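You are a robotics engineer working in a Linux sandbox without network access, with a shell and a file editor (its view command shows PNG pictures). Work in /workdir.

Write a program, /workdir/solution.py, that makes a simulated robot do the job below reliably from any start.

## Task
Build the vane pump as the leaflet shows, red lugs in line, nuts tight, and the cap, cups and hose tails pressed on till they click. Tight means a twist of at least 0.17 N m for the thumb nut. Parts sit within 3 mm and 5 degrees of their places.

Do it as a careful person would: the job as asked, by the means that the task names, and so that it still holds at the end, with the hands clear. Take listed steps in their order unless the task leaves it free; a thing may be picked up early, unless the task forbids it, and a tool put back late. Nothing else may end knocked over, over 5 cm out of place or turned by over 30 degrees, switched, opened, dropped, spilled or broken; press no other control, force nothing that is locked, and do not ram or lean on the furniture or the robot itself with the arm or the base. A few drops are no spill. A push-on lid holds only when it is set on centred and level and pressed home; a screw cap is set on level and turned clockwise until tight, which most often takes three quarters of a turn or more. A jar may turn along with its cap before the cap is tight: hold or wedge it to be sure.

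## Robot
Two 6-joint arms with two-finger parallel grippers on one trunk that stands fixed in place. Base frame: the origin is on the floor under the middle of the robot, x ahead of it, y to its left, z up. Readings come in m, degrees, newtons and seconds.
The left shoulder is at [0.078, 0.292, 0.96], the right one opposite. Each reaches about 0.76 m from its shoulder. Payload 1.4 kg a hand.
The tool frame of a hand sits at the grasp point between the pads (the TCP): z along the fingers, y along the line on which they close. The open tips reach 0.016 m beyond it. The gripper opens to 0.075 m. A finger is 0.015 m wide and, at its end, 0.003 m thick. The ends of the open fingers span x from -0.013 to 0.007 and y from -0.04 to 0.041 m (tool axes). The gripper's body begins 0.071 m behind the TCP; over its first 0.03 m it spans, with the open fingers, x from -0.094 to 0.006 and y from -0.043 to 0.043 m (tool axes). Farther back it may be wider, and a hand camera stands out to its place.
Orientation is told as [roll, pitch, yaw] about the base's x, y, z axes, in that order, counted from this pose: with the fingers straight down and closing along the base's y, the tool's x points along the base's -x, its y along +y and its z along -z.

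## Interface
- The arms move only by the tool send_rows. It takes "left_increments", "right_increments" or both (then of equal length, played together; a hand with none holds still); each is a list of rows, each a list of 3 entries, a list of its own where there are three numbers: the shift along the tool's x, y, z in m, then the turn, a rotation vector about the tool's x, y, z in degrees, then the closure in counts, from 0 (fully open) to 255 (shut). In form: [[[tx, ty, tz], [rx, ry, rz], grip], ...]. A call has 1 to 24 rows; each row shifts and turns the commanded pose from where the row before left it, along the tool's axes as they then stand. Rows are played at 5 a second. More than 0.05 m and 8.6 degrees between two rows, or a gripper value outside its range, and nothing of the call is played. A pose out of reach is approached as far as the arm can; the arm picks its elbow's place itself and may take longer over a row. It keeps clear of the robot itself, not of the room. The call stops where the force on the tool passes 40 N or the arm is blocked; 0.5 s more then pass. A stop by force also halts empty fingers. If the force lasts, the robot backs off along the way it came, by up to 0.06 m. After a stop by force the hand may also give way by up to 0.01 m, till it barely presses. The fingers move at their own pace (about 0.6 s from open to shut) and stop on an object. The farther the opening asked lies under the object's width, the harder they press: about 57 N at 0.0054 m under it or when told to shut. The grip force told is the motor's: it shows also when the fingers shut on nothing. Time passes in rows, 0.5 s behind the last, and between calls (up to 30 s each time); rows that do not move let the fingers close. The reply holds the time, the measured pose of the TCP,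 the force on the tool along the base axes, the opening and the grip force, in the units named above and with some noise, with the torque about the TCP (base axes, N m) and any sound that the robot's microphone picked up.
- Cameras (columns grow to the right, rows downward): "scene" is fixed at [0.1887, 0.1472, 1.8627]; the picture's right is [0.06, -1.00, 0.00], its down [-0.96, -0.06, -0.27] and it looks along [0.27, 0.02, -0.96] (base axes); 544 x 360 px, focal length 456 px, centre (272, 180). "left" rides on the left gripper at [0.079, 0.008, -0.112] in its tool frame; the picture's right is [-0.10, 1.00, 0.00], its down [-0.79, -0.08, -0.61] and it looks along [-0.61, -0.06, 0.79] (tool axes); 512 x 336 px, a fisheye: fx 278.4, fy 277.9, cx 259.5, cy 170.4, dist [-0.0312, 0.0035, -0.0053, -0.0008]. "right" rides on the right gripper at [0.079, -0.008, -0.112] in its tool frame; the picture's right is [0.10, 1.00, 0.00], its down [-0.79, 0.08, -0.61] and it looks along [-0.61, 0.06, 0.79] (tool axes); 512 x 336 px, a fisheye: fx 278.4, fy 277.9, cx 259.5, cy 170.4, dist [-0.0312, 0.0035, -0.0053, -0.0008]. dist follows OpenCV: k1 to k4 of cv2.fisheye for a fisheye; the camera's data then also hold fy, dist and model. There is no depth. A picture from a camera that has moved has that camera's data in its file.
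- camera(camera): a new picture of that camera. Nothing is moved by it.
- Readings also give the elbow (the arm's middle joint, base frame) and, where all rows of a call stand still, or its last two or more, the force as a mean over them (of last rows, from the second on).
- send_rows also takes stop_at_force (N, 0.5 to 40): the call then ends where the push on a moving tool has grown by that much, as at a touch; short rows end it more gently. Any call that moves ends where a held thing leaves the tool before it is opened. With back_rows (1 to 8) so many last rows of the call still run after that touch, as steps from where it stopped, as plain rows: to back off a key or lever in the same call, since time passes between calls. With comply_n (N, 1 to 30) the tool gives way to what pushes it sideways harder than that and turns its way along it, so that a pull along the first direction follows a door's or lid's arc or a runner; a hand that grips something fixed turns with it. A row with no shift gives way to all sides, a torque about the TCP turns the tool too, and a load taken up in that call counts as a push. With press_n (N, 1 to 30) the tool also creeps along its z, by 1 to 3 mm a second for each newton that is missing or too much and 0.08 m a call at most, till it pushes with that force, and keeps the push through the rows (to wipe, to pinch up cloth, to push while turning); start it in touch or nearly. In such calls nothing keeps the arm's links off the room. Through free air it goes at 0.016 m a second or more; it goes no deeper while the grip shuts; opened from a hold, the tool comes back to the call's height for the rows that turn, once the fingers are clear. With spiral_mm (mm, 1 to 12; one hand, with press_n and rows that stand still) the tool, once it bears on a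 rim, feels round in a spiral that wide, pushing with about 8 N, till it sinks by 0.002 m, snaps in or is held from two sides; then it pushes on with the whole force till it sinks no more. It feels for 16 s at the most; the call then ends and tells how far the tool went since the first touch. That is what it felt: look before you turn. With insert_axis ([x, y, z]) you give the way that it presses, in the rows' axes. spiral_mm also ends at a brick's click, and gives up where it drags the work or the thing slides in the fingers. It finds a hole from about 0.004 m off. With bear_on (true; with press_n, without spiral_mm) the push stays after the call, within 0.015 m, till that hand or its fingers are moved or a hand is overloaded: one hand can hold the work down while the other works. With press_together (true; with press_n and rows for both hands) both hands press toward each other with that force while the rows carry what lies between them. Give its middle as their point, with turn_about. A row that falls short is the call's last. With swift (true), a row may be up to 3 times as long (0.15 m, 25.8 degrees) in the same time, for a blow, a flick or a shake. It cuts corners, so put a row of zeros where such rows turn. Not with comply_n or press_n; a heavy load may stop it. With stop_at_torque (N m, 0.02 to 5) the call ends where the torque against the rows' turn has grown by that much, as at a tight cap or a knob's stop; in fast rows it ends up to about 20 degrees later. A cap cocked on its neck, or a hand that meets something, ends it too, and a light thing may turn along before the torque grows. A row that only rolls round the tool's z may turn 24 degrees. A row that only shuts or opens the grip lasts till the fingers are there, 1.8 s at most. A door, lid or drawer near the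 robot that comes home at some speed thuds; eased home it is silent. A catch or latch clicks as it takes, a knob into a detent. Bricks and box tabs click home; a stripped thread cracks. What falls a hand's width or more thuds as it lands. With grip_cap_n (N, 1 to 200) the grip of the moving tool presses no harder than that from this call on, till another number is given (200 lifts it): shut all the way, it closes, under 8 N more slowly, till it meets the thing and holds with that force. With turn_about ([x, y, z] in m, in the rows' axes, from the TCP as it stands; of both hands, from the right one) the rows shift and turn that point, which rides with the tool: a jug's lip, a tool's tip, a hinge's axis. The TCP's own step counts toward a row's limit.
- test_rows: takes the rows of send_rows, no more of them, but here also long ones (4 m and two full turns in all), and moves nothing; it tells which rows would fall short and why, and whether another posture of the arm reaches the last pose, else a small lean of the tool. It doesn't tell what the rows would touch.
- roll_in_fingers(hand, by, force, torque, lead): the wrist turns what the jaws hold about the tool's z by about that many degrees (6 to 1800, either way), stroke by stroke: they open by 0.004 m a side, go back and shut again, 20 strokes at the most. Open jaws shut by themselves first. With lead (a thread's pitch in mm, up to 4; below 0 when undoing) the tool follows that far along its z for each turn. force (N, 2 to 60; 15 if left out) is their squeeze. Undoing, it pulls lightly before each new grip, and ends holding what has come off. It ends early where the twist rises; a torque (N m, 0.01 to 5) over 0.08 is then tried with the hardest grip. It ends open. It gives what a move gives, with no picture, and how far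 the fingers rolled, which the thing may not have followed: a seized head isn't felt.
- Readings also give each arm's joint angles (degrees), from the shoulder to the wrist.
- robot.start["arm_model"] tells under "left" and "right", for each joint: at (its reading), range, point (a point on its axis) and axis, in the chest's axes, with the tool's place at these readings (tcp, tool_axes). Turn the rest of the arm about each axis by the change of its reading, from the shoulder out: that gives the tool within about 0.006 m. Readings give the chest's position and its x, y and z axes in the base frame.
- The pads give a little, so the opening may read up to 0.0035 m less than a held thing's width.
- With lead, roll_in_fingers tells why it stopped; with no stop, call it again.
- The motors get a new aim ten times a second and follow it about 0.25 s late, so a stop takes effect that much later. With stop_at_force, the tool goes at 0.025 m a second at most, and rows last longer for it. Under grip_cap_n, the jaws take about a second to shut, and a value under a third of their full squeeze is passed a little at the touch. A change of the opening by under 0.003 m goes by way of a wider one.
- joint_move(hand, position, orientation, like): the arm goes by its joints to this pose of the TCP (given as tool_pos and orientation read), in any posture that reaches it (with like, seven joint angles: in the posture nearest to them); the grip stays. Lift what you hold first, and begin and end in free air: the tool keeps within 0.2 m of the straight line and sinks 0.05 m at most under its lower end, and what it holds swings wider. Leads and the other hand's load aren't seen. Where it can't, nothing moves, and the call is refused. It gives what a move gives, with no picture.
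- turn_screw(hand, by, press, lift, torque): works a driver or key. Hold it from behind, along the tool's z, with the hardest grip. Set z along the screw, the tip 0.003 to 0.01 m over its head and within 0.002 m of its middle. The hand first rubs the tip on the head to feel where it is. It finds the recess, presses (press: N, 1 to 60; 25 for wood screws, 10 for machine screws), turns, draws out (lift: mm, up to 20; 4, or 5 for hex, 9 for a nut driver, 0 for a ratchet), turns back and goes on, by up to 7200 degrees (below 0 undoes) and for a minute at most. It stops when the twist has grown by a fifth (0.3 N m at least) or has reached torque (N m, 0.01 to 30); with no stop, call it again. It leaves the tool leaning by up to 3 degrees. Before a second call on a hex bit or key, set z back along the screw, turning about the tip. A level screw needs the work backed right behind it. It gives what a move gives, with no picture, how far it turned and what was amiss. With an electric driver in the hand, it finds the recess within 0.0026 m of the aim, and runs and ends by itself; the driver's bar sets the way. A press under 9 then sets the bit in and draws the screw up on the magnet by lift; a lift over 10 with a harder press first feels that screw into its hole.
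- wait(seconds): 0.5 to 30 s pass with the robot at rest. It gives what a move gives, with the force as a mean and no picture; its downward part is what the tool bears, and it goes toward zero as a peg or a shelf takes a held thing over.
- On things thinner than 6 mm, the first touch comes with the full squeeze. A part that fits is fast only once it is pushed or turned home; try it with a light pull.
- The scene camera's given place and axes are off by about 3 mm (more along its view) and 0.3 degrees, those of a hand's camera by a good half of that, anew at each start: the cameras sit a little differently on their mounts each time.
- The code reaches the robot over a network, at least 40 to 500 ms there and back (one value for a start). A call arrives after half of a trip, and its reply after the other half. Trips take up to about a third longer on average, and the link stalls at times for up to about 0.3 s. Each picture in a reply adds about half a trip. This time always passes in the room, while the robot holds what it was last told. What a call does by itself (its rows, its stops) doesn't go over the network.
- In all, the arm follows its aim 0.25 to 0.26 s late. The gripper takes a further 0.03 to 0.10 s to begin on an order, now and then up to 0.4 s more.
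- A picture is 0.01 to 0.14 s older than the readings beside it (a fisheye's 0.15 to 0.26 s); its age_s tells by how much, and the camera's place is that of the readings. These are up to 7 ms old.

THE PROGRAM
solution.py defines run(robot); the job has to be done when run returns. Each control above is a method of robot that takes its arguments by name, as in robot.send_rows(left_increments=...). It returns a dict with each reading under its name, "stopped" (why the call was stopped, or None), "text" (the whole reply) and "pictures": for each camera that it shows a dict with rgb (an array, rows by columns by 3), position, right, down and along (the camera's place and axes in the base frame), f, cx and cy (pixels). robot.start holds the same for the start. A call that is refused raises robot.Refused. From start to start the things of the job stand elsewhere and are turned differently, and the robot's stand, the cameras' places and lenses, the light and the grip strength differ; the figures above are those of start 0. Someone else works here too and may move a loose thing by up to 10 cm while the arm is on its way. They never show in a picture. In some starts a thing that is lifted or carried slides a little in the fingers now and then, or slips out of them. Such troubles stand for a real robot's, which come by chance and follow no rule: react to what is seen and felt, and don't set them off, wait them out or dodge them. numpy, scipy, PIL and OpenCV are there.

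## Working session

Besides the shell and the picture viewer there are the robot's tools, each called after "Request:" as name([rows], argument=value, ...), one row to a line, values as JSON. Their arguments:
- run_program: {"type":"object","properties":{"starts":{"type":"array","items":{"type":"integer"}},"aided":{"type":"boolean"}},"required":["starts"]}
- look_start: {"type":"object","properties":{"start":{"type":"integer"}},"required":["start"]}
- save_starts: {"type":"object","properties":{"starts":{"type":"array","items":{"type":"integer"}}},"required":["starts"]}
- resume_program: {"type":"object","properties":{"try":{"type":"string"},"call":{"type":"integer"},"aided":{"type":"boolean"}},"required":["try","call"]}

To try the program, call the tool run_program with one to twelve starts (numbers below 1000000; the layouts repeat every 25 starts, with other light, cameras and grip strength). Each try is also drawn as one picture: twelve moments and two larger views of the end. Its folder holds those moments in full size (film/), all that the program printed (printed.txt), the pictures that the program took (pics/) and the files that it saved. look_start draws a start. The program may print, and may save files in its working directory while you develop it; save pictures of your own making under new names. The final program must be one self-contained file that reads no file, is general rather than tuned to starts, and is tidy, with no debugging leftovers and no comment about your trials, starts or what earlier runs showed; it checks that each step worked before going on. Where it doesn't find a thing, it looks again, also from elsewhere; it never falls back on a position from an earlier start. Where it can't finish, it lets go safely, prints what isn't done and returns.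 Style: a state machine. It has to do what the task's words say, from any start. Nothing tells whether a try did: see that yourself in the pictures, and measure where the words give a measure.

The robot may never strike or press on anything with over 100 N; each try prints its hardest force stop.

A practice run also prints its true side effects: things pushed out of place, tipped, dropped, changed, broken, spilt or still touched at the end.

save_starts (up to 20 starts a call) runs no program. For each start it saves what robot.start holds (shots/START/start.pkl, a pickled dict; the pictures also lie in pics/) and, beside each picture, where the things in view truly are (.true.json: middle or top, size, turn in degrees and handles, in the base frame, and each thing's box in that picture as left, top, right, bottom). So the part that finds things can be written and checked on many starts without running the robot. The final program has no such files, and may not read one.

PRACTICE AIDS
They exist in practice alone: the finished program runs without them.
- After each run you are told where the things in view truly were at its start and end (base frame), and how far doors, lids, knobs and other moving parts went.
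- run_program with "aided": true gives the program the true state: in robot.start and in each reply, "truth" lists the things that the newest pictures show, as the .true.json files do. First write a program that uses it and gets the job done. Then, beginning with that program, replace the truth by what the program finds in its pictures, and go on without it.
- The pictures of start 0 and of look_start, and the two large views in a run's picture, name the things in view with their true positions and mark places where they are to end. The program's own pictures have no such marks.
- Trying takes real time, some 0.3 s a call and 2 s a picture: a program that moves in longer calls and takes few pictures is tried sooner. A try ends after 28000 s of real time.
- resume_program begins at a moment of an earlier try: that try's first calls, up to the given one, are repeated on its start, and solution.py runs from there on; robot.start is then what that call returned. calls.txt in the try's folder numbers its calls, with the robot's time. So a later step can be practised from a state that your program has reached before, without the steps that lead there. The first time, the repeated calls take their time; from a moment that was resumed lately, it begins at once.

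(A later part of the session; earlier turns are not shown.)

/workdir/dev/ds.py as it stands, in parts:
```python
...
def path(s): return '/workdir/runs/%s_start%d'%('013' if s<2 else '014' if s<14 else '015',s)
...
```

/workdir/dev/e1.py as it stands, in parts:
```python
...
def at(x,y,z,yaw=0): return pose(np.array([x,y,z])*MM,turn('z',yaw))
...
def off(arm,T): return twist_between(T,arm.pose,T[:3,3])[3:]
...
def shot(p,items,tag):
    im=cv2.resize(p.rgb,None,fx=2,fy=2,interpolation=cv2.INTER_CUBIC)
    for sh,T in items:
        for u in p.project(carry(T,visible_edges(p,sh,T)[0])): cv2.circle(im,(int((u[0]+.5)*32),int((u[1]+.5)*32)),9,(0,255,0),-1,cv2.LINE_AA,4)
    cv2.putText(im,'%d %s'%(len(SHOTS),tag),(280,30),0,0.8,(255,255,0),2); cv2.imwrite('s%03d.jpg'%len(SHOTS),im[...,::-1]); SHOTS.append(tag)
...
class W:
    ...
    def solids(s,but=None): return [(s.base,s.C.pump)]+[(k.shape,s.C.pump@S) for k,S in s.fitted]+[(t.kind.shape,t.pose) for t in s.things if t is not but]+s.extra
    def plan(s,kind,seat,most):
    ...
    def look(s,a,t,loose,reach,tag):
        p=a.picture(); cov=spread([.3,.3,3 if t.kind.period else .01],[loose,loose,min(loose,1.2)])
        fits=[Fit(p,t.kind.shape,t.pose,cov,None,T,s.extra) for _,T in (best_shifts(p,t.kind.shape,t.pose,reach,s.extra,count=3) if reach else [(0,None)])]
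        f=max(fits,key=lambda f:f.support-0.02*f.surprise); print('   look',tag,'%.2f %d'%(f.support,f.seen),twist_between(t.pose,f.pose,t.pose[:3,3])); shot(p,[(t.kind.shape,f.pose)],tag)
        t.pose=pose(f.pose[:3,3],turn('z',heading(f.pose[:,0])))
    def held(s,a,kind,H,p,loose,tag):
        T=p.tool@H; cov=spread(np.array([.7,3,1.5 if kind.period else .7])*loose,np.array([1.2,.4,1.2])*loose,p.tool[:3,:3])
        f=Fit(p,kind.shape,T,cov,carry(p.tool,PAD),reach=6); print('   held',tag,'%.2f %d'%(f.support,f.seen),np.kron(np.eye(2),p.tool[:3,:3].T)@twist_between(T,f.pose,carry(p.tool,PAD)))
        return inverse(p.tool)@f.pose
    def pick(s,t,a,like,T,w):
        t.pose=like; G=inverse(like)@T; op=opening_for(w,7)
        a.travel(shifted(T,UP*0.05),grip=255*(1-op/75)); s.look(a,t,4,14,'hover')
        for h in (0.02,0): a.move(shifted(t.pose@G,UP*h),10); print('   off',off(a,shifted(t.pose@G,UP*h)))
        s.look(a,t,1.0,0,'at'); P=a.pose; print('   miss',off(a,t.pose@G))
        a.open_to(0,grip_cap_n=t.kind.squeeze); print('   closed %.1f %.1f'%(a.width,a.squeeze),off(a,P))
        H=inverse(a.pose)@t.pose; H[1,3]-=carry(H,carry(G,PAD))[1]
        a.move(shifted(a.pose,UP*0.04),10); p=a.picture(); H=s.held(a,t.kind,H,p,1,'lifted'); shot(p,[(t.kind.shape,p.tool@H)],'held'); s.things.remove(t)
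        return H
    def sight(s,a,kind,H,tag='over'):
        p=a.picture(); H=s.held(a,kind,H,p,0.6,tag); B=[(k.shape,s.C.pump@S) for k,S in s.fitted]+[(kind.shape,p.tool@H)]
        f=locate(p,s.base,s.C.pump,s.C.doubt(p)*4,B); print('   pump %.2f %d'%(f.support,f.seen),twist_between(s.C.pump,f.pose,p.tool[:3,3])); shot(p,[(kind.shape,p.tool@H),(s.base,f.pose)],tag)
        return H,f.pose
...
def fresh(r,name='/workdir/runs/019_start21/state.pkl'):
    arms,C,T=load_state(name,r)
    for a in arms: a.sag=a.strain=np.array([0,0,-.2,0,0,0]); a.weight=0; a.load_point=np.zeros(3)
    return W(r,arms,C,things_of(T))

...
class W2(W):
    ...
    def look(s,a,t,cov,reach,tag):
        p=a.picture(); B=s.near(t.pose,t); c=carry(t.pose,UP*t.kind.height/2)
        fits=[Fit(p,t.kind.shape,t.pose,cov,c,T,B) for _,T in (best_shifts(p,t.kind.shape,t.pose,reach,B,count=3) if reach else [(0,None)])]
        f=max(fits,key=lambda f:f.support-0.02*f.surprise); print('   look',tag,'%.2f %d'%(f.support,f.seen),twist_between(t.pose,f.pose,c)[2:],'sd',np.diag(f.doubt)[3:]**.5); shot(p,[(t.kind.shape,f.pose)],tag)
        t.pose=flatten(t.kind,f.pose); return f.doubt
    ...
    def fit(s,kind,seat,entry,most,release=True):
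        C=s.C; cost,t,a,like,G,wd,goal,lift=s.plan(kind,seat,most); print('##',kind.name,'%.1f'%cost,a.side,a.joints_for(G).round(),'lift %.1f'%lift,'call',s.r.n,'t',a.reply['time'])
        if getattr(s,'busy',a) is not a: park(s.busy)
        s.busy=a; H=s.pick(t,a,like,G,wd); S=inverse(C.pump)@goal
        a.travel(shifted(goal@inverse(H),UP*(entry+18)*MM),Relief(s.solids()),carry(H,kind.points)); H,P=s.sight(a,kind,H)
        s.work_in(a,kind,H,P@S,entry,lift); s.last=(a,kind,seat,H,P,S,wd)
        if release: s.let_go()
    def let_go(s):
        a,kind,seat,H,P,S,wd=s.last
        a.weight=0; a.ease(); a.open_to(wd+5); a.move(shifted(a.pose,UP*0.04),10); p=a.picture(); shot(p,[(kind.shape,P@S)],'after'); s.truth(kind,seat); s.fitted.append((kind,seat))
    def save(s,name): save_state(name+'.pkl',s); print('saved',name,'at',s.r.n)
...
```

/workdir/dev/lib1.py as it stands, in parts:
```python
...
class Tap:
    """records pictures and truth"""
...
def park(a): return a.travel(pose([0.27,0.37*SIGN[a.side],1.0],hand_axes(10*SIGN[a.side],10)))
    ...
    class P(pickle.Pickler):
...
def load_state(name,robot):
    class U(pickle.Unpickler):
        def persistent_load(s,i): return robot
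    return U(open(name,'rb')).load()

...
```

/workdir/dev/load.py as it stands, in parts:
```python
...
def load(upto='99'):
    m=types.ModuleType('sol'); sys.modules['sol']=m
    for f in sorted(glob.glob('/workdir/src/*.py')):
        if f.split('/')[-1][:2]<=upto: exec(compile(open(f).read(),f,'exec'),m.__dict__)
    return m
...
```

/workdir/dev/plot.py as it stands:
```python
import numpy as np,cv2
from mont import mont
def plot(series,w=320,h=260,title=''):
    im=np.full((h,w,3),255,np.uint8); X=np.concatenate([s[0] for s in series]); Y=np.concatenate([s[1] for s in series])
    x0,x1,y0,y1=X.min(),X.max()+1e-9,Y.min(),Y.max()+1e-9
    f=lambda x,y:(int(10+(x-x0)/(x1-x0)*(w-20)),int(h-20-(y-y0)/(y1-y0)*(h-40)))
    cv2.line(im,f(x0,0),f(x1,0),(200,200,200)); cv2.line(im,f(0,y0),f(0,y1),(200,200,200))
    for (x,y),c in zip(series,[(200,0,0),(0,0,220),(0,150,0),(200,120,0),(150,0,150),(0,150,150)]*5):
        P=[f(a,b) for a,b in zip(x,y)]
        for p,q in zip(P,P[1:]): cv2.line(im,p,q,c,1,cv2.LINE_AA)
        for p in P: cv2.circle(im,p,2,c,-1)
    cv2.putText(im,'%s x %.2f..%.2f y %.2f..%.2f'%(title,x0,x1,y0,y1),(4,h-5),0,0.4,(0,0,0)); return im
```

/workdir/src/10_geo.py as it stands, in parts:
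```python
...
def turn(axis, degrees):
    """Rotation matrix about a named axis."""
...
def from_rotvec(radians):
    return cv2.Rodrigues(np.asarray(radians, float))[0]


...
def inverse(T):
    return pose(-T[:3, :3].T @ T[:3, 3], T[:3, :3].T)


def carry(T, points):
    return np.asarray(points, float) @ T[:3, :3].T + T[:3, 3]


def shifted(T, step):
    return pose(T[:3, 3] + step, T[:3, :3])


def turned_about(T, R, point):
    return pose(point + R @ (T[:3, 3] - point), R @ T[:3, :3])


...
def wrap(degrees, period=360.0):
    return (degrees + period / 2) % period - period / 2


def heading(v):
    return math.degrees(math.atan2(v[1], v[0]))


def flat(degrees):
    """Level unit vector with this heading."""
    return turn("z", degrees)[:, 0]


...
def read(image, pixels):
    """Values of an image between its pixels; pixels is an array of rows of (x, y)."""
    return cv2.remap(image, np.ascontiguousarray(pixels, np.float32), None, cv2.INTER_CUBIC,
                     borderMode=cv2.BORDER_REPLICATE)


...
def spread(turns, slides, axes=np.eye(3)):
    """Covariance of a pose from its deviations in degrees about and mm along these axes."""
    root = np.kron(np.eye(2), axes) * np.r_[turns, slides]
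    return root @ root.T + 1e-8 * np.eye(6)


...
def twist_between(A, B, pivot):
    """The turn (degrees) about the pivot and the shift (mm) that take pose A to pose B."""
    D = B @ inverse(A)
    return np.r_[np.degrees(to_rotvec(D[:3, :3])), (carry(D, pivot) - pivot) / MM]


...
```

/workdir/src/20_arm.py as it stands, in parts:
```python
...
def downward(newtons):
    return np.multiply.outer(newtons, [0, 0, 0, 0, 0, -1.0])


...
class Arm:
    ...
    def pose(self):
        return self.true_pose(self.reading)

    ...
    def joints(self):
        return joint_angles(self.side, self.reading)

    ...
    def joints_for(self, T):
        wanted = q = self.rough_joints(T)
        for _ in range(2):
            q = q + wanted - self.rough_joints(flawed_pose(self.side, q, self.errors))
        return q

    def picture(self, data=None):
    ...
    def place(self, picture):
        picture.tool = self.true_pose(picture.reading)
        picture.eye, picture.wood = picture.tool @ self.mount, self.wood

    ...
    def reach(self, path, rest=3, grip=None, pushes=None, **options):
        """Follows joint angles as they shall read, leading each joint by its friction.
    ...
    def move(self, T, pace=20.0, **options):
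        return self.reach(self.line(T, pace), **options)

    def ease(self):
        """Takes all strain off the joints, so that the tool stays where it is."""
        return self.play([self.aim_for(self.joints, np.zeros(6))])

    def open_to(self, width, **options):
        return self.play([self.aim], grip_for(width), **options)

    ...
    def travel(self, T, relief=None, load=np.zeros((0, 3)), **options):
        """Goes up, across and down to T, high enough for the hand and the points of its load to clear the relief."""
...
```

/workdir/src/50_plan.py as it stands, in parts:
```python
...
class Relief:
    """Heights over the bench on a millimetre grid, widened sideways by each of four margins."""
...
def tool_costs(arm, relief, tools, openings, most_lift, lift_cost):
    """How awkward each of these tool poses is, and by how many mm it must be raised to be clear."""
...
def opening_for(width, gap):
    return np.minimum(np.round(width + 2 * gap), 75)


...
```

```bash
cd /workdir; python - <<'E'
import pickle,numpy as np
np.set_printoptions(linewidth=200,suppress=True,precision=2)
L=pickle.load(open('runs/030_start21/lags.pkl','rb'))
for l in L[25:49]: print(l['q'],'dq',l['q']-l['q0'],'lag',l['aims'][-1]-l['q'],l['force'])
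E
cat dev/stiff.py; sed -n 1,22p runs/030_start21/trace.txt | grep -v left_
```

```text
[ 40.35  57.52  55.73  41.24  80.72 -15.53] dq [-0.19 -0.21 -3.24  2.9  -0.29 -0.01] lag [-0.07  1.24 -1.57  0.76 -0.24  0.07] [-3.6 -3.3 -0.3]
[ 40.46  55.93  60.23  37.18  80.68 -15.63] dq [ 0.11 -1.58  4.5  -4.06 -0.04 -0.1 ] lag [0.17 0.72 1.   3.4  0.   0.18] [3.8 3.1 2.8]
[ 40.54  57.46  59.62  37.73  80.7  -15.58] dq [ 0.08  1.53 -0.62  0.55  0.02  0.05] lag [ 0.08  1.62 -0.61  2.35  0.02  0.13] [ 0.  -0.3  4.5]
[ 40.53  57.91  54.85  41.53  80.66 -15.52] dq [-0.01  0.45 -4.77  3.81 -0.04  0.06] lag [ 0.1   0.84 -0.68  0.45 -0.13  0.21] [-3.5 -3.8 -0.7]
[ 40.56  55.93  60.16  37.44  80.78 -15.56] dq [ 0.03 -1.98  5.31 -4.1   0.12 -0.04] lag [ 0.12  0.71  1.09  3.12 -0.    0.35] [1.6 1.5 3. ]
[ 40.52  57.89  58.71  38.52  80.68 -15.64] dq [-0.04  1.96 -1.45  1.09 -0.11 -0.08] lag [0.16 1.19 0.31 1.54 0.09 0.36] [0.6 0.3 3.3]
[ 40.34  57.7   55.38  41.41  80.72 -15.54] dq [-0.18 -0.19 -3.33  2.88  0.04  0.1 ] lag [-0.17  1.06 -1.23  0.62 -0.26  0.08] [-4.1 -2.9 -0.7]
[ 40.24  56.21  59.6   37.79  80.54 -15.68] dq [-0.1  -1.49  4.22 -3.62 -0.18 -0.14] lag [-0.05  0.44  1.63  2.81  0.1   0.15] [2.3 3.1 2.9]
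[ 40.52  57.08  57.86  39.54  80.71 -15.55] dq [ 0.29  0.87 -1.74  1.76  0.17  0.13] lag [-0.01  2.01  1.14  0.56  0.03 -0.03] [-3.2 -2.5  5.6]
[ 40.63  57.82  54.22  42.02  80.7  -15.49] dq [ 0.1   0.74 -3.64  2.48 -0.01  0.06] lag [ 0.21  0.92 -0.05 -0.06 -0.12  0.11] [-3.6 -2.2  0.1]
[ 40.62  56.1   59.92  37.29  80.81 -15.57] dq [-0.   -1.72  5.69 -4.74  0.11 -0.07] lag [0.23 0.54 1.34 3.25 0.03 0.37] [4.  3.  3.5]
[ 40.57  57.16  57.69  39.41  80.77 -15.48] dq [-0.06  1.05 -2.23  2.13 -0.04  0.08] lag [0.28 1.92 1.34 0.63 0.05 0.3 ] [0.7 1.4 6.4]
[ 40.36  58.32  54.45  42.03  80.76 -15.65] dq [-0.21  1.16 -3.24  2.61 -0.01 -0.17] lag [-0.3   0.45 -0.31  0.02 -0.38  0.09] [-3.4 -1.7 -0.5]
[ 40.21  56.03  60.01  37.36  80.52 -15.77] dq [-0.14 -2.29  5.56 -4.67 -0.24 -0.11] lag [-0.14  0.64  1.21  3.26  0.07  0.15] [3.5 3.6 3.1]
[ 40.23  56.95  58.11  39.06  80.57 -15.76] dq [ 0.02  0.92 -1.9   1.7   0.05  0.  ] lag [-0.14  2.15  0.88  1.07  0.08  0.08] [-0.9 -0.1  5.2]
[ 40.7   57.52  56.1   41.15  80.82 -15.52] dq [ 0.47  0.57 -2.01  2.09  0.25  0.24] lag [ 0.24  1.22 -1.92  0.8   0.29  0.45] [-0.6 -0.7 -0.3]
[ 40.78  56.05  59.89  37.55  81.24 -15.27] dq [ 0.08 -1.47  3.79 -3.6   0.42  0.25] lag [0.19 0.59 1.37 2.96 0.05 0.26] [3.2 2.  3.1]
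[ 40.82  57.06  57.75  39.65  81.15 -15.28] dq [ 0.04  1.01 -2.14  2.1  -0.09 -0.01] lag [ 0.13  2.01  1.29  0.37 -0.28  0.2 ] [-0.2 -0.9  5.5]
[ 40.2   57.91  54.79  41.91  80.7  -16.04] dq [-0.62  0.84 -2.95  2.26 -0.45 -0.75] lag [-0.25  0.86 -0.67  0.16 -0.38 -0.02] [-3.5 -2.   0.1]
[ 39.93  56.06  60.03  37.3   80.54 -16.1 ] dq [-0.27 -1.85  5.24 -4.61 -0.16 -0.07] lag [ 0.03  0.61  1.17  3.34 -0.    0.27] [3.  3.3 2.9]
[ 40.12  56.64  58.75  38.84  80.55 -15.88] dq [ 0.19  0.58 -1.29  1.54  0.01  0.22] lag [0.18 2.46 0.23 1.31 0.02 0.2 ] [-2.1 -1.4  5.2]
[ 40.27  57.95  55.3   41.21  80.48 -15.78] dq [ 0.15  1.3  -3.45  2.37 -0.07  0.1 ] lag [ 0.35  0.81 -1.14  0.79  0.    0.41] [-3.4 -3.   0. ]
[ 40.26  55.98  60.15  37.45  80.61 -15.93] dq [-0.   -1.96  4.85 -3.76  0.13 -0.15] lag [0.37 0.67 1.09 3.12 0.26 0.62] [2.6 1.8 3. ]
[ 40.37  56.97  57.82  40.29  80.86 -15.86] dq [ 0.11  0.99 -2.33  2.84  0.26  0.07] lag [ 0.25  2.11  1.19 -0.21  0.09  0.47] [-2.1 -3.3  6.6]
from lib1 import *
import re,glob
def jac(side,q):
    T=tool_pose(side,q); return np.array([twist_between(T,tool_pose(side,q+d),T[:3,3]) for d in np.eye(6)*0.01]).T/0.01*np.r_[[1]*3,[MM*180/math.pi]*3][:,None]
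X=[];Y=[]
for d in ('021_start21','020_start21','023_start21','018_start9','018_start21'):
    d='/workdir/runs/'+d
    try: L=pickle.load(open(d+'/lags.pkl','rb'))
    except: continue
    t=open(d+'/trace.txt').read(); B=[b for b in re.split(r'\n(?=\d+ [a-z_]+ \{)',t) if 'send_rows' in b[:20]]
    for l in L:
        if not l['ok'] or 'press_n' in l['o']: continue
        s=l['side']; P=tool_pose(s,l['q'])[:3,3]
        for b in B:
            if np.abs(np.array(eval(re.search(s+r'_tool_pos: (\[.*?\])',b).group(1)))-P).max()<2e-5:
                w=np.r_[eval(re.search(s+r'_wrist_torque: (\[.*?\])',b).group(1)),eval(re.search(s+r'_wrist_force: (\[.*?\])',b).group(1))]
                X.append(np.radians(l['aims'][-1]-l['q'])); Y.append(-jac(s,l['q']).T@w); B.remove(b); break
X,Y=np.array(X),np.array(Y); print(len(X))
from plot import *
ims=[]
for j in range(6):
    k,b=np.polyfit(X[:,j],Y[:,j],1); print(j+1,'K %.1f b %.2f rms %.3f'%(k,b,np.std(Y[:,j]-k*X[:,j]-b)))
    o=np.argsort(X[:,j]); ims.append(plot([(np.degrees(X[o,j]),Y[o,j])],title='j%d'%(j+1)))
mont(ims,'/workdir/v/a.png',6)
1 send_rows {'right_increments': 7}
time: 94.5
right_tool_pos: [0.4761, 0.0754, 0.8202]
right_orientation: [1.4, -27.4, 57.8]
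right_wrist_force: [1.7, -0.2, 6.4]
right_wrist_torque: [-0.05, 0.03, 0.0]
right_gripper_width: 0.0066
right_grasp_force: 34.5
right_joint angles: [40.5, 58.4, 0.0, 55.3, 40.4, 80.8, -15.5]
right_elbow: [0.246, -0.141, 1.0978]
right joints allow a turn about the tool's z of: [130.0, -100.0]
chest position: [-0.0001, 0.0, 0.9598]
chest axes: [[1.0, 0.0, 0.0001], [0.0, 1.0, 0.0001], [-0.0001, -0.0001, 1.0]]
2 send_rows {'right_increments': 5}
```

```bash
cd /workdir; cat > solution.py <<'E'
import sys,os; sys.path.insert(0,'/workdir/dev')
from e1 import *
@logged
def run(robot):
    r=Tap(robot); w,a,kind,seat,H,P,S,E=load_state('/workdir/runs/025_start21/state.pkl',r); a.weight=0; a.load_point=np.zeros(3); out=[]
    goal=shifted(P@S,UP*11.2*MM); E=goal@inverse(H); tip=goal[:3,3]
    ahead=flat(-SIGN[a.side]*a.joints_for(E)[0]); R=np.stack([ahead,np.cross(UP,ahead),UP],1)
    def rel(): return (a.pose@H-goal)[:3,3]@R/MM
    def pt(x,y,z,t=0): return a.joints_for(shifted(turned_about(E,from_rotvec(R[:,1]*math.radians(t)),tip),R@[x,y,z]*MM))
    def push(N,F=0): return downward(N)+np.r_[0,0,0,ahead*F]
    a.reach([pt(4,0,z) for z in (12,9,6,4,2,1)],1,pushes=downward([0,0,0,0,1,2])); z0=rel()[2]; print('touch',rel())
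    def attempt(x,y,tilt,N,s,half,drag):
        z=z0+3.9*math.sin(math.radians(abs(tilt))); x0,y0,zz=rel()
        rows=[pt(x0,y0,h) for h in np.arange(zz+8,z0+16,8)]+[pt(x-s*half,y,z0+h,tilt*f) for h,f in ((14,.5),(14,1),(8,1))]
        rows+=[pt(x-s*half,y,z+h,tilt) for h in (4,2,0)]
        a.reach(rows,0,pushes=[push(0)]*(len(rows)-1)+[push(N)]); l=rel()
        rows=[pt(x+s*u,y,z,tilt) for u in np.linspace(-half,half,6)[1:]]
        a.reach(rows,0,pushes=[push(N,s*drag*N*f) for f in (.5,.8,1,1,1)]); m=rel()
        rows=[pt(x+s*half*f,y,z0,tilt*f) for f in (.66,.33,0)]+[pt(x,y,z0+h) for h in (-1,-2)]
        a.reach(rows,0,pushes=[push(N,s*drag*N*f) for f in (.8,.6,.4,0,0)]); e=rel()
        return np.array([l,m,e])-[0,0,z0]
    for tilt,N,s,half,drag in ((-10,3,-1,3,.8),(0,3,-1,3,.8),(-6,2,-1,3,.8)):
        print('tilt',tilt,N,s,half,drag)
        for dy in (0,1,-1,2,-2,3,-3,4):
            print('  ',dy,*attempt(-1,dy,tilt,N,s,half,drag),a.stopped or '')
E
```

```text
(no output)
```

Request:
resume_program(try="025_start21", call=53)

```text
start 21: the program ran to its end; ended at 235 s after 73 calls; force stops 0; side effects: vp dowel0 is still touched; picture: runs/031_start21/film.png
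truly, at the start (base frame, m): slotted rotor middle [0.302, -0.022, 0.755], turned -81.0 degrees; cylinder ring middle [0.504, 0.246, 0.755], turned 70.0 degrees; end plate middle [0.471, 0.421, 0.75], turned 111.0 degrees; carbon vane middle [0.306, 0.421, 0.763], turned -2.0 degrees; carbon vane middle [0.305, 0.389, 0.763], turned -2.0 degrees; carbon vane middle [0.303, 0.357, 0.763], turned -2.0 degrees; carbon vane middle [0.302, 0.325, 0.763], turned -2.0 degrees; ball bearing middle [0.25, -0.294, 0.744], turned 21.0 degrees; felt filter middle [0.251, -0.128, 0.753], turned 59.0 degrees; felt filter middle [0.309, -0.38, 0.753], turned -70.0 degrees; thumb nut middle [0.262, -0.209, 0.752], turned 109.0 degrees; thumb nut middle [0.596, -0.365, 0.752], turned 136.0 degrees; thumb nut middle [0.611, -0.287, 0.752], turned -83.0 degrees; blue hose tail middle [0.594, 0.037, 0.761], turned 133.0 degrees; red hose tail middle [0.481, -0.206, 0.761], turned 29.0 degrees; bearing cap middle [0.298, 0.094, 0.757], turned -43.0 degrees
truly, at the end (base frame, m): slotted rotor middle [0.302, -0.022, 0.755], turned -81.0 degrees; cylinder ring middle [0.504, 0.246, 0.755], turned 70.0 degrees; end plate middle [0.471, 0.421, 0.75], turned 111.0 degrees; carbon vane middle [0.306, 0.421, 0.763], turned -2.0 degrees; carbon vane middle [0.305, 0.389, 0.763], turned -2.0 degrees; carbon vane middle [0.303, 0.357, 0.763], turned -2.0 degrees; carbon vane middle [0.302, 0.325, 0.763], turned -2.0 degrees; dowel pin middle [0.471, 0.081, 0.794], turned -21.0 degrees; dowel pin middle [0.615, -0.071, 0.754], turned -143.0 degrees; felt filter middle [0.251, -0.128, 0.753], turned 59.0 degrees; felt filter middle [0.309, -0.38, 0.753], turned -70.0 degrees; thumb nut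 middle [0.596, -0.365, 0.752], turned 136.0 degrees; thumb nut middle [0.611, -0.287, 0.752], turned -83.0 degrees; blue hose tail middle [0.594, 0.037, 0.761], turned 133.0 degrees; red hose tail middle [0.481, -0.206, 0.761], turned 29.0 degrees; bearing cap middle [0.298, 0.094, 0.757], turned -43.0 degrees
```

```bash
cd /workdir; cat $(ls -d runs/* | tail -1)/log.txt
```

```text
touch [6.11 0.3  4.88]
tilt -10 3 -1 3 0.8
   0 [-0.76 -1.63 -6.77] [-1.3   0.52 -7.28] [ -1.97  -1.65 -11.28] 
   1 [ 1.58 -0.75  0.03] [-1.87  0.46 -4.14] [ -2.23   0.78 -11.2 ] 
   -1 [ 2.72 -1.4  -0.14] [-1.92  0.11 -3.54] [ -2.01  -1.84 -11.34] 
   2 [ 1.39  0.54 -0.53] [-1.9   0.89 -4.58] [ -2.59   0.62 -11.33] 
   -2 [ 1.38 -2.75 -0.52] [-1.99 -0.63 -3.69] [ -2.27  -2.09 -11.45] 
   3 [ 0.27  1.16 -0.72] [-2.3   1.   -3.85] [ -2.74   1.21 -11.45] 
   -3 [ 0.91 -3.48 -0.14] [-2.81 -0.66 -2.07] [ -2.37  -2.21 -11.41] 
   4 [2.22 3.86 0.4 ] [-1.73  2.02  0.31] [-3.08  4.49 -0.09] 
tilt 0 3 -1 3 0.8
   0 [ 0.44 -0.05 -0.07] [-2.89  0.15  0.41] [-2.33  0.16  0.36] 
   1 [2.55 1.53 0.37] [-3.5  -0.79 -5.78] [ -2.73   0.36 -11.68] 
   -1 [ 0.18 -1.05  0.  ] [-3.73 -1.   -5.66] [ -2.53  -1.74 -11.5 ] 
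   2 [ 2.72  1.43 -0.03] [-3.66  1.1  -0.66] [ -2.86   0.79 -11.3 ] 
   -2 [ 2.39 -1.81  0.08] [-3.54 -2.19 -3.79] [ -2.77  -1.67 -11.73] 
   3 [ 0.47  2.29 -0.07] [-3.77  0.63 -0.6 ] [ -2.96   1.47 -11.52] 
   -3 [ 3.03 -3.73 -0.14] [-1.72 -2.89  0.05] [-1.88 -3.42 -0.26] 
   4 [3.34 3.53 0.21] [-3.77  3.71 -0.31] [-3.05  3.85 -0.01] 
tilt -6 2 -1 3 0.8
   0 [ 2.92  1.11 -0.1 ] [-0.09  0.21  0.5 ] [ -2.62  -0.93 -11.18] 
   1 [2.31 1.79 0.25] [ 0.6  -0.07  0.02] [ -2.41  -0.56 -10.88] 
   -1 [ 2.45 -1.53 -0.13] [-2.81  0.54 -1.87] [-2.7  -1.62 -9.74] 
   2 [-1.6   0.94 -8.99] [-2.1  -0.47 -9.07] [ -2.75   0.21 -11.01] 
   -2 [-1.54 -1.28 -9.44] [-1.84 -1.47 -9.01] [ -2.8   -1.97 -10.82] 
   3 [2.25 3.97 0.54] [-1.03  3.89  0.45] [-2.61  2.29  0.1 ] 
   -3 [ 0.64 -2.71  0.14] [-2.5  -1.79 -2.18] [-2.28 -2.39 -9.9 ] 
   4 [0.86 2.76 0.4 ] [-2.11  2.2  -0.04] [ -2.67   1.67 -11.34] 
real 90.44129633903503
```

```bash
cd /workdir
cat > dev/e2.py <<'E'
from e1 import *
class Seat:
    def __init__(s,kind,place,mouth,sense,tilt,most,pivots=None,lows=None,turn=0):
        s.kind,s.place,s.entry,s.sense,s.tilt,s.most,s.lows,s.turn=kind,place,mouth-place[2,3]/MM,sense,tilt,most,lows,turn
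        s.pivots=pivots or [place[:2,3]/MM]
SEATS=[Seat(DOWEL,at(*h,40),HOUSING,1,8,6) for h in DOWELS]+[Seat(ROTOR,at(SHAFT_X,0,HOUSING),SHAFT_TOP,-1,6,12,turn=5),Seat(RING,at(0,0,HOUSING),STUD_TOP,-1,6,18,STUDS,[0,120,240],turn=3)]
SEATS+=[Seat(VANE,at(*(flat(a)[:2]*19.8+[SHAFT_X,0]),HOUSING,a),81.2,1,8,18,lows=[a+125,a-125],turn=2) for a in (0,90,180,270)]+[Seat(PLATE,at(0,0,81.2),SHAFT_TOP,-1,5,5,[np.array([SHAFT_X,0])],turn=3)]
SEATS+=[Seat(NUT,at(*h,89.2),STUD_TOP,-1,8,2) for h in STUDS]+[Seat(BEARING,at(SHAFT_X,0,92),SHAFT_TOP,-1,6,11),Seat(CAP,at(SHAFT_X,0,89.2),100.9,-1,6,2)]
SEATS+=[Seat(FILTER,at(POST_X,y,POST_SEAT),POST_TOP,-1,8,8) for y in (WING,-WING)]+[Seat(CUP,at(POST_X,y,23.4),55.5,-1,6,2) for y in (WING,-WING)]
SEATS+=[Seat(k,at(PORT_X,y,5.4),DECK,1,8,2) for k,y in ((BLUE_TAIL,WING),(RED_TAIL,-WING))]
class Way:
    """rows relative to a held part's entry pose"""
    def __init__(s,a,H,goal,pivot,low): s.a,s.H,s.goal,s.pivot,s.low=a,H,goal,pivot,low; s.R=np.stack([low,np.cross(UP,low),UP],1); s.E=goal@inverse(H)
    def tool(s,x,y,z,tilt=0,yaw=0,roll=0): return shifted(turned_about(s.E,from_rotvec(s.R@np.radians([roll,tilt,0]))@turn('z',yaw),s.pivot),s.R@[x,y,z]*MM)
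    def q(s,*p,**k): return s.a.joints_for(s.tool(*p,**k))
    def push(s,N,F=0,point=None):
        f=s.low*F-UP*N; return np.r_[np.cross((s.pivot if point is None else point)-s.E[:3,3],f),f]
    def now(s):
        t=twist_between(s.E,s.a.pose,s.pivot); return np.r_[t[3:]@s.R,(t[:3]@s.R)[[1,2,0]]]
class W3(W2):
    def way(s,a,seat,H,P,S):
        goal=shifted(P@S,UP*seat.entry*MM); R=Relief(s.solids()); az=-SIGN[a.side]*a.joints_for(goal@inverse(H))[0]; ways=[]
        lows=[heading(P[:,0])+l for l in seat.lows] if seat.lows else [az+d for d in range(0,360,45)]
        for k,l in enumerate(lows):
            w=Way(a,H,goal,carry(P,np.r_[seat.pivots[k%len(seat.pivots)],S[2,3]/MM+seat.entry]*MM),flat(l))
            T=np.array([w.tool(x,0,0,seat.tilt) for x in (-4,4)]); c=tool_costs(a,R,T,np.full(2,round(a.width)),0,0)[0].max()
            ways.append((min(c,99)+abs(wrap(l-az-180))/120,wrap(l-az),w))
        c,l,w=min(ways,key=lambda x:x[0]); print('   way %.1f low %.0f'%(c,l)); return w
    def enter(s,w,seat,N=3,half=3,drag=.8):
        a=w.a; z0=0; sg=seat.sense; tilt=seat.tilt; dip=4*math.sin(math.radians(tilt))
        for k,y in enumerate((0,0,2.5,-2.5,0,4,-4)):
            x=-sg*half; n=w.now()
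            rows=[w.q(n[0],n[1],h) for h in np.arange(n[2]+7,z0+12,7)]+[w.q(x,y,z0+h,tilt*f) for h,f in ((14,.5),(12,1),(8,1),(5,1),(3,1),(1.5,1),(dip,1))]
            a.reach(rows,0,pushes=[w.push(0)]*(len(rows)-1)+[w.push(N*.8)]); l=w.now()
            if l[2]>-5: z0=l[2]-dip
            a.reach([w.q(sg*u,y,z0+dip,tilt) for u in np.linspace(-half,half,6)[1:]],0,pushes=[w.push(N,sg*drag*N*f) for f in (.5,.8,1,1,1)]); m=w.now()
            a.reach([w.q(sg*half*f,y,z0,tilt*f) for f in (.66,.33,0)]+[w.q(0,y,z0+h) for h in (-1,-2)],0,pushes=[w.push(N,sg*drag*N*f) for f in (.8,.6,.4,0,0)]); e=w.now()
            print('   try',k,l[:4],m[:4],e,a.stopped or '')
            if np.hypot(*e[:2])<6 and (e[2]<z0-2.5 or len(seat.pivots)>1 and s.sink(w,seat,z0-8,2)): return z0
    def sink(s,w,seat,depth,tries=4,N=4):
        a=w.a; stuck=0; mid=carry(w.goal,[0,0,0]); yaw=0
        while True:
            x,y,z=w.now()[:3]
            if z<depth+1.5: return True
            if stuck>=tries: return False
            amp=1+.7*stuck; ph=np.arange(1,9)*math.pi/4
            rows=[w.q(x,y,max(z-(i+1)*(.5 if stuck else 1.5),depth-1),amp*math.cos(u)*(i<7),yaw+seat.turn*min(1+.5*stuck,2)*math.sin(u)*(1 if stuck else .3),amp*math.sin(u)) for i,u in enumerate(ph)]
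            a.reach(rows,0,pushes=w.push(N+1.5*stuck,0,mid)); n=w.now(); stuck=stuck+1 if n[2]>z-1.5 else 0; print('   sink',n,a.force)
            if n[2]<z-1.5: yaw=n[4]
    def fetch(s,seat):
        C=s.C; kind=seat.kind; cost,t,a,like,G,wd,goal,lift=s.plan(kind,seat.place,seat.most); print('##',kind.name,'%.1f'%cost,a.side,a.joints_for(G).round(),'lift %.1f'%lift,'call',s.r.n,'t',a.reply['time'])
        assert cost<1e3
        if getattr(s,'busy',a) is not a: park(s.busy)
        s.busy=a; H=s.pick(t,a,like,G,wd); S=inverse(C.pump)@goal; assert a.width>wd-4
        a.travel(shifted(goal@inverse(H),UP*(seat.entry+18)*MM),Relief(s.solids()),carry(H,kind.points)); H,P=s.sight(a,kind,H); print('   q',a.joints.round())
        s.last=(a,kind,seat.place,H,P,S,wd); s.lift=lift; s.w=s.way(a,seat,H,P,S)
    def put(s,seat):
        z0=s.z0=s.enter(s.w,seat); assert z0 is not None
        ok=s.sink(s.w,seat,z0-seat.entry+s.lift); s.w.a.ease(); n=s.w.now(); print('   done',ok,n,'over seat %.1f'%(n[2]-z0+seat.entry)); return ok
    def pick(s,t,a,like,T,w):
        t.pose=like; G=inverse(like)@T; op=opening_for(w,7); R=Relief(s.solids())
        a.travel(shifted(T,UP*0.04),R,grip=255*(1-op/75)); cov=s.look(a,t,spread([.3,.3,3 if t.kind.period else .01],[4,4,1.5]),14,'hover')
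        for k in range(4):
            a.move(t.pose@G,10,rest=2); e=off(a,t.pose@G); print('   at',e)
            if np.hypot(*e[:2])<2 and abs(e[2])<2: break
        s.look(a,t,cov+spread([.1,.1,.1*bool(t.kind.period)],[.4]*3),0,'at'); P=a.pose; a.ease()
        a.open_to(0,grip_cap_n=t.kind.squeeze); print('   closed %.1f %.1f'%(a.width,a.squeeze),off(a,P))
        H=inverse(a.pose)@t.pose; H[1,3]-=carry(H,carry(G,PAD))[1]; sag=a.sag; X=shifted(a.pose,UP*0.04); a.weight=t.kind.weight; a.load_point=carry(H,UP*t.kind.height/2)
        a.move(X,10); p=a.picture(); H=s.held(a,t.kind,H,p,1,'lifted'); shot(p,[(t.kind.shape,p.tool@H)],'held'); s.things.remove(t)
        return H
def resume(r,name):
    w=load_state(name,r)[0]; w.__class__=W3; r.n=w.n; return w
def keep(w,name): w.n=w.r.n; w.save(name)
E
cat > solution.py <<'E'
import sys,os; sys.path.insert(0,'/workdir/dev')
from e2 import *
@logged
def run(robot):
    r=Tap(robot); w=fresh(r); w.__class__=W3; r.n=43
    for k,seat in enumerate(SEATS[:9]):
        w.fetch(seat); keep(w,'h%d'%k); assert w.put(seat); w.let_go(); keep(w,'w%d'%k)
E
```

```text
(no output)
```

Request:
resume_program(try="019_start21", call=43, aided=true)

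```text
start 21: the program ran to its end; ended at 247 s after 105 calls; force stops 0; side effects: vp rotor is still touched; vp vane3 is still touched; picture: runs/032_start21/film.png
truly, at the start (base frame, m): slotted rotor middle [0.302, -0.022, 0.755], turned -81.0 degrees; cylinder ring middle [0.504, 0.246, 0.755], turned 70.0 degrees; end plate middle [0.471, 0.421, 0.75], turned 111.0 degrees; carbon vane middle [0.306, 0.421, 0.763], turned -2.0 degrees; carbon vane middle [0.305, 0.389, 0.763], turned -2.0 degrees; carbon vane middle [0.303, 0.357, 0.763], turned -2.0 degrees; carbon vane middle [0.302, 0.325, 0.763], turned -2.0 degrees; ball bearing middle [0.25, -0.294, 0.744], turned 21.0 degrees; felt filter middle [0.251, -0.128, 0.753], turned 59.0 degrees; felt filter middle [0.309, -0.38, 0.753], turned -70.0 degrees; thumb nut middle [0.262, -0.209, 0.752], turned 109.0 degrees; thumb nut middle [0.596, -0.365, 0.752], turned 136.0 degrees; thumb nut middle [0.611, -0.287, 0.752], turned -83.0 degrees; blue hose tail middle [0.594, 0.037, 0.761], turned 133.0 degrees; red hose tail middle [0.481, -0.206, 0.761], turned 29.0 degrees; bearing cap middle [0.298, 0.094, 0.757], turned -43.0 degrees
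truly, at the end (base frame, m): slotted rotor middle [0.447, 0.046, 0.807], turned -90.0 degrees; cylinder ring middle [0.448, 0.045, 0.807], turned -90.0 degrees; end plate middle [0.471, 0.421, 0.75], turned 111.0 degrees; carbon vane middle [0.469, 0.045, 0.822], turned 0.0 degrees; ball bearing middle [0.25, -0.294, 0.744], turned 21.0 degrees; felt filter middle [0.251, -0.128, 0.753], turned 59.0 degrees; felt filter middle [0.309, -0.38, 0.753], turned -70.0 degrees; thumb nut middle [0.262, -0.209, 0.752], turned 109.0 degrees; thumb nut middle [0.596, -0.365, 0.752], turned 136.0 degrees; thumb nut middle [0.611, -0.287, 0.752], turned -83.0 degrees; blue hose tail middle [0.594, 0.037, 0.761], turned 133.0 degrees; red hose tail middle [0.481, -0.206, 0.761], turned 29.0 degrees; bearing cap middle [0.298, 0.094, 0.757], turned -43.0 degrees; filter cup middle [0.557, -0.117, 0.76], turned 8.0 degrees; filter cup middle [0.436, -0.403, 0.76], turned -31.0 degrees; vane pump base middle [0.447, 0.045, 0.794], turned -90.0 degrees
Traceback (most recent call last):
  File "/workdir/dev/lib1.py", line 68, in run
    try: f(robot)
         ~^^^^^^^
  File "solution.py", line 7, in run
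    w.fetch(seat); keep(w,'h%d'%k); assert w.put(seat); w.let_go(); keep(w,'w%d'%k)
                                           ~~~~~^^^^^^
AssertionError
```

```bash
cd /workdir; cat $(ls -d runs/* | tail -1)/log.txt
```

```text
## dowel pin 1.3 right [16. 67. 51. 35. 91.  2.] lift 0.0 call 43 t 76.8
   look hover 0.43 61 [-0.   -2.59  2.07 -0.36] sd [1.65 0.63 1.32]
   at [-0.55  0.36  2.15]
   at [ 0.26 -1.37  0.5 ]
   look at 0.34 61 [-0.    0.1  -1.03  0.77] sd [1.51 0.54 0.95]
   closed 6.6 33.3 [1.65 0.4  2.05]
   held lifted 0.85 23 [-0.4  -0.34  0.28 -0.23  0.48 -0.23]
   held over 0.65 23 [-0.04 -0.16  0.03 -0.12  0.06 -0.07]
   pump 0.82 397 [ 0.01  0.3   0.11 -1.36 -0.14 -1.36]
   q [ 41.  55.  57.  41.  80. -15.]
   way 2.8 low 135
saved h0 at 54
   try 0 [-5.2  -0.27  2.07  8.09] [ 3.36 -0.1  -1.46  7.89] [ 0.45  2.12 -9.42 -0.27 -0.01  0.73] 
   done True [-0.1   1.71 -8.88 -0.11 -0.05  0.6 ] over seat 0.8
   TRUTH [-0.48  0.22  0.  ] foot 40 tilt 0 yaw -24.0
saved w0 at 62
## dowel pin 1.9 right [23. 63. 64. 16. 95.  8.] lift 0.0 call 62 t 104.4
   look hover 0.61 61 [ 0.   -2.44  0.92 -0.97] sd [1.93 0.74 1.2 ]
   at [ 1.6  -1.48  1.66]
   at [ 1.12 -1.38  0.37]
   look at 0.28 61 [ 0.    0.3   0.71 -0.09] sd [1.53 0.63 0.67]
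   closed 6.8 42.8 [ 1.01 -1.72 -0.38]
   held lifted 0.86 22 [-0.3  -0.85  0.26 -1.03  0.45 -0.64]
   held over 0.86 22 [ 0.02 -0.19 -0.02 -0.17 -0.01 -0.09]
   pump 0.83 471 [ 0.21  0.26  0.43 -2.    2.27  0.03]
   q [ 30.  43.  84.  25.  64. -36.]
   way 1.4 low -180
saved h1 at 73
   try 0 [-3.2   0.63  1.02  7.81] [ 1.55  1.88 -2.17  8.13] [ 1.2   1.62 -7.77 -0.37 -0.09  0.5 ] 
   sink [  1.31   2.47 -11.36   0.18  -0.1   -0.08] [-3.7 -2.4  5.1]
   done True [ 0.53  3.22 -9.81  0.38 -0.16 -0.15] over seat 0.9
   TRUTH [-0.43  0.1   0.  ] foot 40 tilt 0 yaw -81.0
saved w1 at 82
## slotted rotor 1.3 left [ 53.  30. 122.  -1.  90.   2.] lift 0.0 call 82 t 60.8
   look hover 0.81 218 [-0.45 -0.03  1.67 -0.31] sd [0.33 0.41 0.42]
   at [-1.    1.31 -0.36]
   look at 0.80 236 [-0.05  1.39  0.69  0.14] sd [0.27 0.34 0.21]
   closed 57.8 50.5 [-0.1   0.1   0.09]
   held lifted 0.82 187 [ 0.22 -0.46 -0.19 -0.32 -0.06  0.54]
   held over 0.78 187 [ 0.04  0.04  0.08 -0.04 -0.03  0.08]
   pump 0.74 366 [-0.37  0.07 -0.36  0.04 -0.37  0.44]
   q [ 30.  29.  90.  36.  76. -26.]
   way 0.6 low -180
saved h2 at 93
   try 0 [ 4.46 -1.29 -0.32  5.81] [-1.41  0.13 -5.08  6.14] [ 2.24 -2.05 -7.64 -0.17  0.18 -0.27] 
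   sink [  2.11  -2.39 -26.97  -0.3   -0.47  -0.26] [-2.7  1.  -5.4]
   sink [  1.2   -2.17 -45.53   0.05  -0.58  -0.05] [ 1.  -1.9 -5.7]
   sink [  1.18  -1.55 -54.51   0.18  -0.63   0.12] [-1.8  1.3 -0.8]
   done True [  0.06  -1.15 -53.38   0.48  -0.68   0.2 ] over seat 1.6
   TRUTH [-0.21  0.14  0.8 ] foot 52 tilt 0 yaw -91.0
saved w2 at 104
## cylinder ring 3.2 left [ 9. 58. 65. 51. 97. 49.] lift 16.6 call 104 t 170.8
   look hover 0.89 311 [-0.27 -1.54  0.03  0.46] sd [0.14 0.2  0.3 ]
   at [-1.21 -0.14  4.71]
   at [ 1.66 -0.34  2.91]
   at [-1.16  0.08 -0.56]
   look at 0.89 276 [-0.21 -0.16 -1.6   0.33] sd [0.12 0.16 0.19]
   closed 17.8 50.4 [0.29 0.3  0.9 ]
   held lifted 0.92 238 [ 0.5  -0.27  3.94 -0.79 -0.84 -0.05]
   held over 0.91 238 [ 0.01  0.05  0.07  0.14 -0.16 -0.12]
   pump 0.75 363 [-0.07  0.   -0.26  0.49 -0.73  1.21]
   q [ 35.  37.  74.  68.  80. -81.]
   way 0.9 low 154
saved h3 at 117
   try 0 [ 4.13  0.78 -0.27  5.84] [-1.81  1.78 -7.03  5.65] [ 1.12  1.28 -9.3  -0.26  0.18  0.42] 
   sink [  2.66   0.06 -29.5   -0.6   -0.01  -0.08] [-3.8  1.1 -4. ]
   sink [  1.85  -1.26 -30.94   0.22   0.12  -0.27] [-0.4 -0.1  1.4]
   done True [  1.35  -1.27 -30.31   0.38   0.16  -0.38] over seat 17.6
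   TRUTH [-2.71  0.14  0.8 ] foot 52 tilt 0 yaw -90.0
saved w3 at 127
## carbon vane 3.4 left [ -7.   8. 149.   5.  87.  -8.] lift 12.3 call 127 t 207.2
   look hover 0.83 58 [-0.87  2.99 -1.14  0.98] sd [1.39 0.25 1.39]
   at [-2.53  1.33 -0.42]
   at [-0.17  0.42 -0.2 ]
   look at 0.77 60 [ 0.05 -0.87 -0.89  1.09] sd [1.38 0.25 1.15]
   closed 4.2 30.8 [-0.2   0.71  0.2 ]
   held lifted 0.95 32 [-0.15 -0.59  0.38 -0.34  0.01 -0.3 ]
   held over 0.96 32 [-0.08 -0.13 -0.09  0.03 -0.07 -0.02]
   pump 0.74 435 [ 0.07  0.07 -0.11 -0.27 -0.01 -0.5 ]
   q [33. 44. 68. 53. 99. 31.]
   way 2.4 low 157
saved h4 at 139
   try 0 [-2.42  1.64  1.08  7.53] [ 3.31 -0.59 -3.11  8.  ] [ 1.37  1.89 -9.75 -0.07 -0.17  0.19] 
   sink [  2.16   0.21 -14.16   0.24  -0.    -0.57] [-3.9  3.3  4.3]
   sink [  2.15  -0.09 -14.13   0.53  -0.1   -0.49] [-4.2  3.1  5.3]
   sink [  1.5   -0.42 -14.44   0.51  -0.27  -0.62] [-4.7  2.6  5.8]
   sink [  1.16  -0.97 -14.77   0.1   -0.27  -0.54] [-4.8  2.1  7.9]
   sink [  0.84  -1.35 -15.18   0.02  -0.33  -0.6 ] [-5.4  2.2  9.9]
   done False [ -0.78  -0.   -13.31   0.19  -0.53  -0.84] over seat 16.2
Traceback (most recent call last):
  File "/workdir/dev/lib1.py", line 68, in run
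    try: f(robot)
         ~^^^^^^^
  File "solution.py", line 7, in run
    w.fetch(seat); keep(w,'h%d'%k); assert w.put(seat); w.let_go(); keep(w,'w%d'%k)
                                           ~~~~~^^^^^^
AssertionError
real 128.51250052452087
```

```bash
cd /workdir; python - <<'E'
s=open('dev/e2.py').read()
s=s.replace("if stuck>=tries: return False","if stuck and z<depth+slack: return True\n            if stuck>=tries: return False").replace("tries=4,N=4):","tries=4,N=4,slack=0):").replace("z0-seat.entry+s.lift);","z0-seat.entry+s.lift,slack=6 if s.lift>5 else 3);")
open('dev/e2.py','w').write(s)
E
cat > solution.py <<'E'
import sys,os; sys.path.insert(0,'/workdir/dev')
from e2 import *
@logged
def run(robot):
    r=Tap(robot); w=resume(r,'/workdir/runs/032_start21/h4.pkl')
    for k,seat in list(enumerate(SEATS))[4:10]:
        if k>4: w.fetch(seat); keep(w,'h%d'%k)
        if k==9: break
        assert w.put(seat); w.let_go(); keep(w,'w%d'%k)
E
```

```text
(no output)
```

Request:
resume_program(try="032_start21", call=139, aided=true)

```text
start 21: the program ran to its end; ended at 244 s after 10 calls; force stops 0; side effects: none; picture: runs/033_start21/film.png
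truly, at the start (base frame, m): slotted rotor middle [0.302, -0.022, 0.755], turned -81.0 degrees; cylinder ring middle [0.504, 0.246, 0.755], turned 70.0 degrees; end plate middle [0.471, 0.421, 0.75], turned 111.0 degrees; carbon vane middle [0.306, 0.421, 0.763], turned -2.0 degrees; carbon vane middle [0.305, 0.389, 0.763], turned -2.0 degrees; carbon vane middle [0.303, 0.357, 0.763], turned -2.0 degrees; carbon vane middle [0.302, 0.325, 0.763], turned -2.0 degrees; ball bearing middle [0.25, -0.294, 0.744], turned 21.0 degrees; felt filter middle [0.251, -0.128, 0.753], turned 59.0 degrees; felt filter middle [0.309, -0.38, 0.753], turned -70.0 degrees; thumb nut middle [0.262, -0.209, 0.752], turned 109.0 degrees; thumb nut middle [0.596, -0.365, 0.752], turned 136.0 degrees; thumb nut middle [0.611, -0.287, 0.752], turned -83.0 degrees; blue hose tail middle [0.594, 0.037, 0.761], turned 133.0 degrees; red hose tail middle [0.481, -0.206, 0.761], turned 29.0 degrees; bearing cap middle [0.298, 0.094, 0.757], turned -43.0 degrees
truly, at the end (base frame, m): slotted rotor middle [0.447, 0.045, 0.807], turned -90.0 degrees; cylinder ring middle [0.448, 0.045, 0.807], turned -90.0 degrees; end plate middle [0.471, 0.421, 0.75], turned 111.0 degrees; ball bearing middle [0.25, -0.294, 0.744], turned 21.0 degrees; felt filter middle [0.251, -0.128, 0.753], turned 59.0 degrees; felt filter middle [0.309, -0.38, 0.753], turned -70.0 degrees; thumb nut middle [0.262, -0.209, 0.752], turned 109.0 degrees; thumb nut middle [0.596, -0.365, 0.752], turned 136.0 degrees; thumb nut middle [0.611, -0.287, 0.752], turned -83.0 degrees; blue hose tail middle [0.594, 0.037, 0.761], turned 133.0 degrees; red hose tail middle [0.481, -0.206, 0.761], turned 29.0 degrees;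 bearing cap middle [0.298, 0.094, 0.757], turned -43.0 degrees; filter cup middle [0.557, -0.117, 0.76], turned 8.0 degrees; filter cup middle [0.436, -0.403, 0.76], turned -31.0 degrees; vane pump base middle [0.447, 0.045, 0.794], turned -90.0 degrees; parts board middle [0.367, -0.21, 0.753], turned -90.0 degrees
Traceback (most recent call last):
  File "/workdir/dev/lib1.py", line 68, in run
    try: f(robot)
         ~^^^^^^^
  File "solution.py", line 7, in run
    if k>4: w.fetch(seat); keep(w,'h%d'%k)
            ~~~~~~~^^^^^^
  File "/workdir/dev/e2.py", line 52, in fetch
    C=s.C; kind=seat.kind; cost,t,a,like,G,wd,goal,lift=s.plan(kind,seat.place,seat.most); print('##',kind.name,'%.1f'%cost,a.side,a.joints_for(G).round(),'lift %.1f'%lift,'call',s.r.n,'t',a.reply['time'])
                                                        ~~~~~~^^^^^^^^^^^^^^^^^^^^^^^^^^^
  File "/workdir/dev/e1.py", line 38, in plan
    return min(best,key=lambda b:b[0])
ValueError: min() iterable argument is empty
```

```bash
cd /workdir; cat $(ls -d runs/* | tail -1)/log.txt
```

```text
   try 0 [-2.48  1.87  1.02  7.85] [ 3.32 -0.86 -4.69  8.03] [ 1.35  1.96 -9.94 -0.04  0.    0.33] 
   sink [  2.03   0.12 -14.16   0.22  -0.07  -0.7 ] [-2.4  2.1  6. ]
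   sink [  2.15  -0.09 -14.06   0.26  -0.23  -0.43] [-3.5  2.4  4.4]
   done True [  1.57   0.58 -13.47   0.29  -0.4   -0.65] over seat 16.1
   TRUTH [-0.01  0.16  1.3 ] foot 52 tilt 0 yaw 0.0
saved w4 at 149
Traceback (most recent call last):
  File "/workdir/dev/lib1.py", line 68, in run
    try: f(robot)
         ~^^^^^^^
  File "solution.py", line 7, in run
    if k>4: w.fetch(seat); keep(w,'h%d'%k)
            ~~~~~~~^^^^^^
  File "/workdir/dev/e2.py", line 52, in fetch
    C=s.C; kind=seat.kind; cost,t,a,like,G,wd,goal,lift=s.plan(kind,seat.place,seat.most); print('##',kind.name,'%.1f'%cost,a.side,a.joints_for(G).round(),'lift %.1f'%lift,'call',s.r.n,'t',a.reply['time'])
                                                        ~~~~~~^^^^^^^^^^^^^^^^^^^^^^^^^^^
  File "/workdir/dev/e1.py", line 38, in plan
    return min(best,key=lambda b:b[0])
ValueError: min() iterable argument is empty
real 21.548046827316284
```

```bash
cd /workdir; python - <<'E'
s=open('dev/e2.py').read()
s=s.replace("w.__class__=W3; r.n=w.n; return w","w.__class__=W3; r.n=w.n\n    for t in w.things: t.kind=KINDS[t.kind.name]\n    return w")
open('dev/e2.py','w').write(s)
E
cat > solution.py <<'E'
import sys,os; sys.path.insert(0,'/workdir/dev')
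from e2 import *
@logged
def run(robot):
    r=Tap(robot); w=resume(r,'/workdir/runs/033_start21/w4.pkl')
    for k,seat in list(enumerate(SEATS))[5:10]:
        w.fetch(seat); keep(w,'h%d'%k)
        if k==9: break
        assert w.put(seat); w.let_go(); keep(w,'w%d'%k)
E
```

```text
(no output)
```

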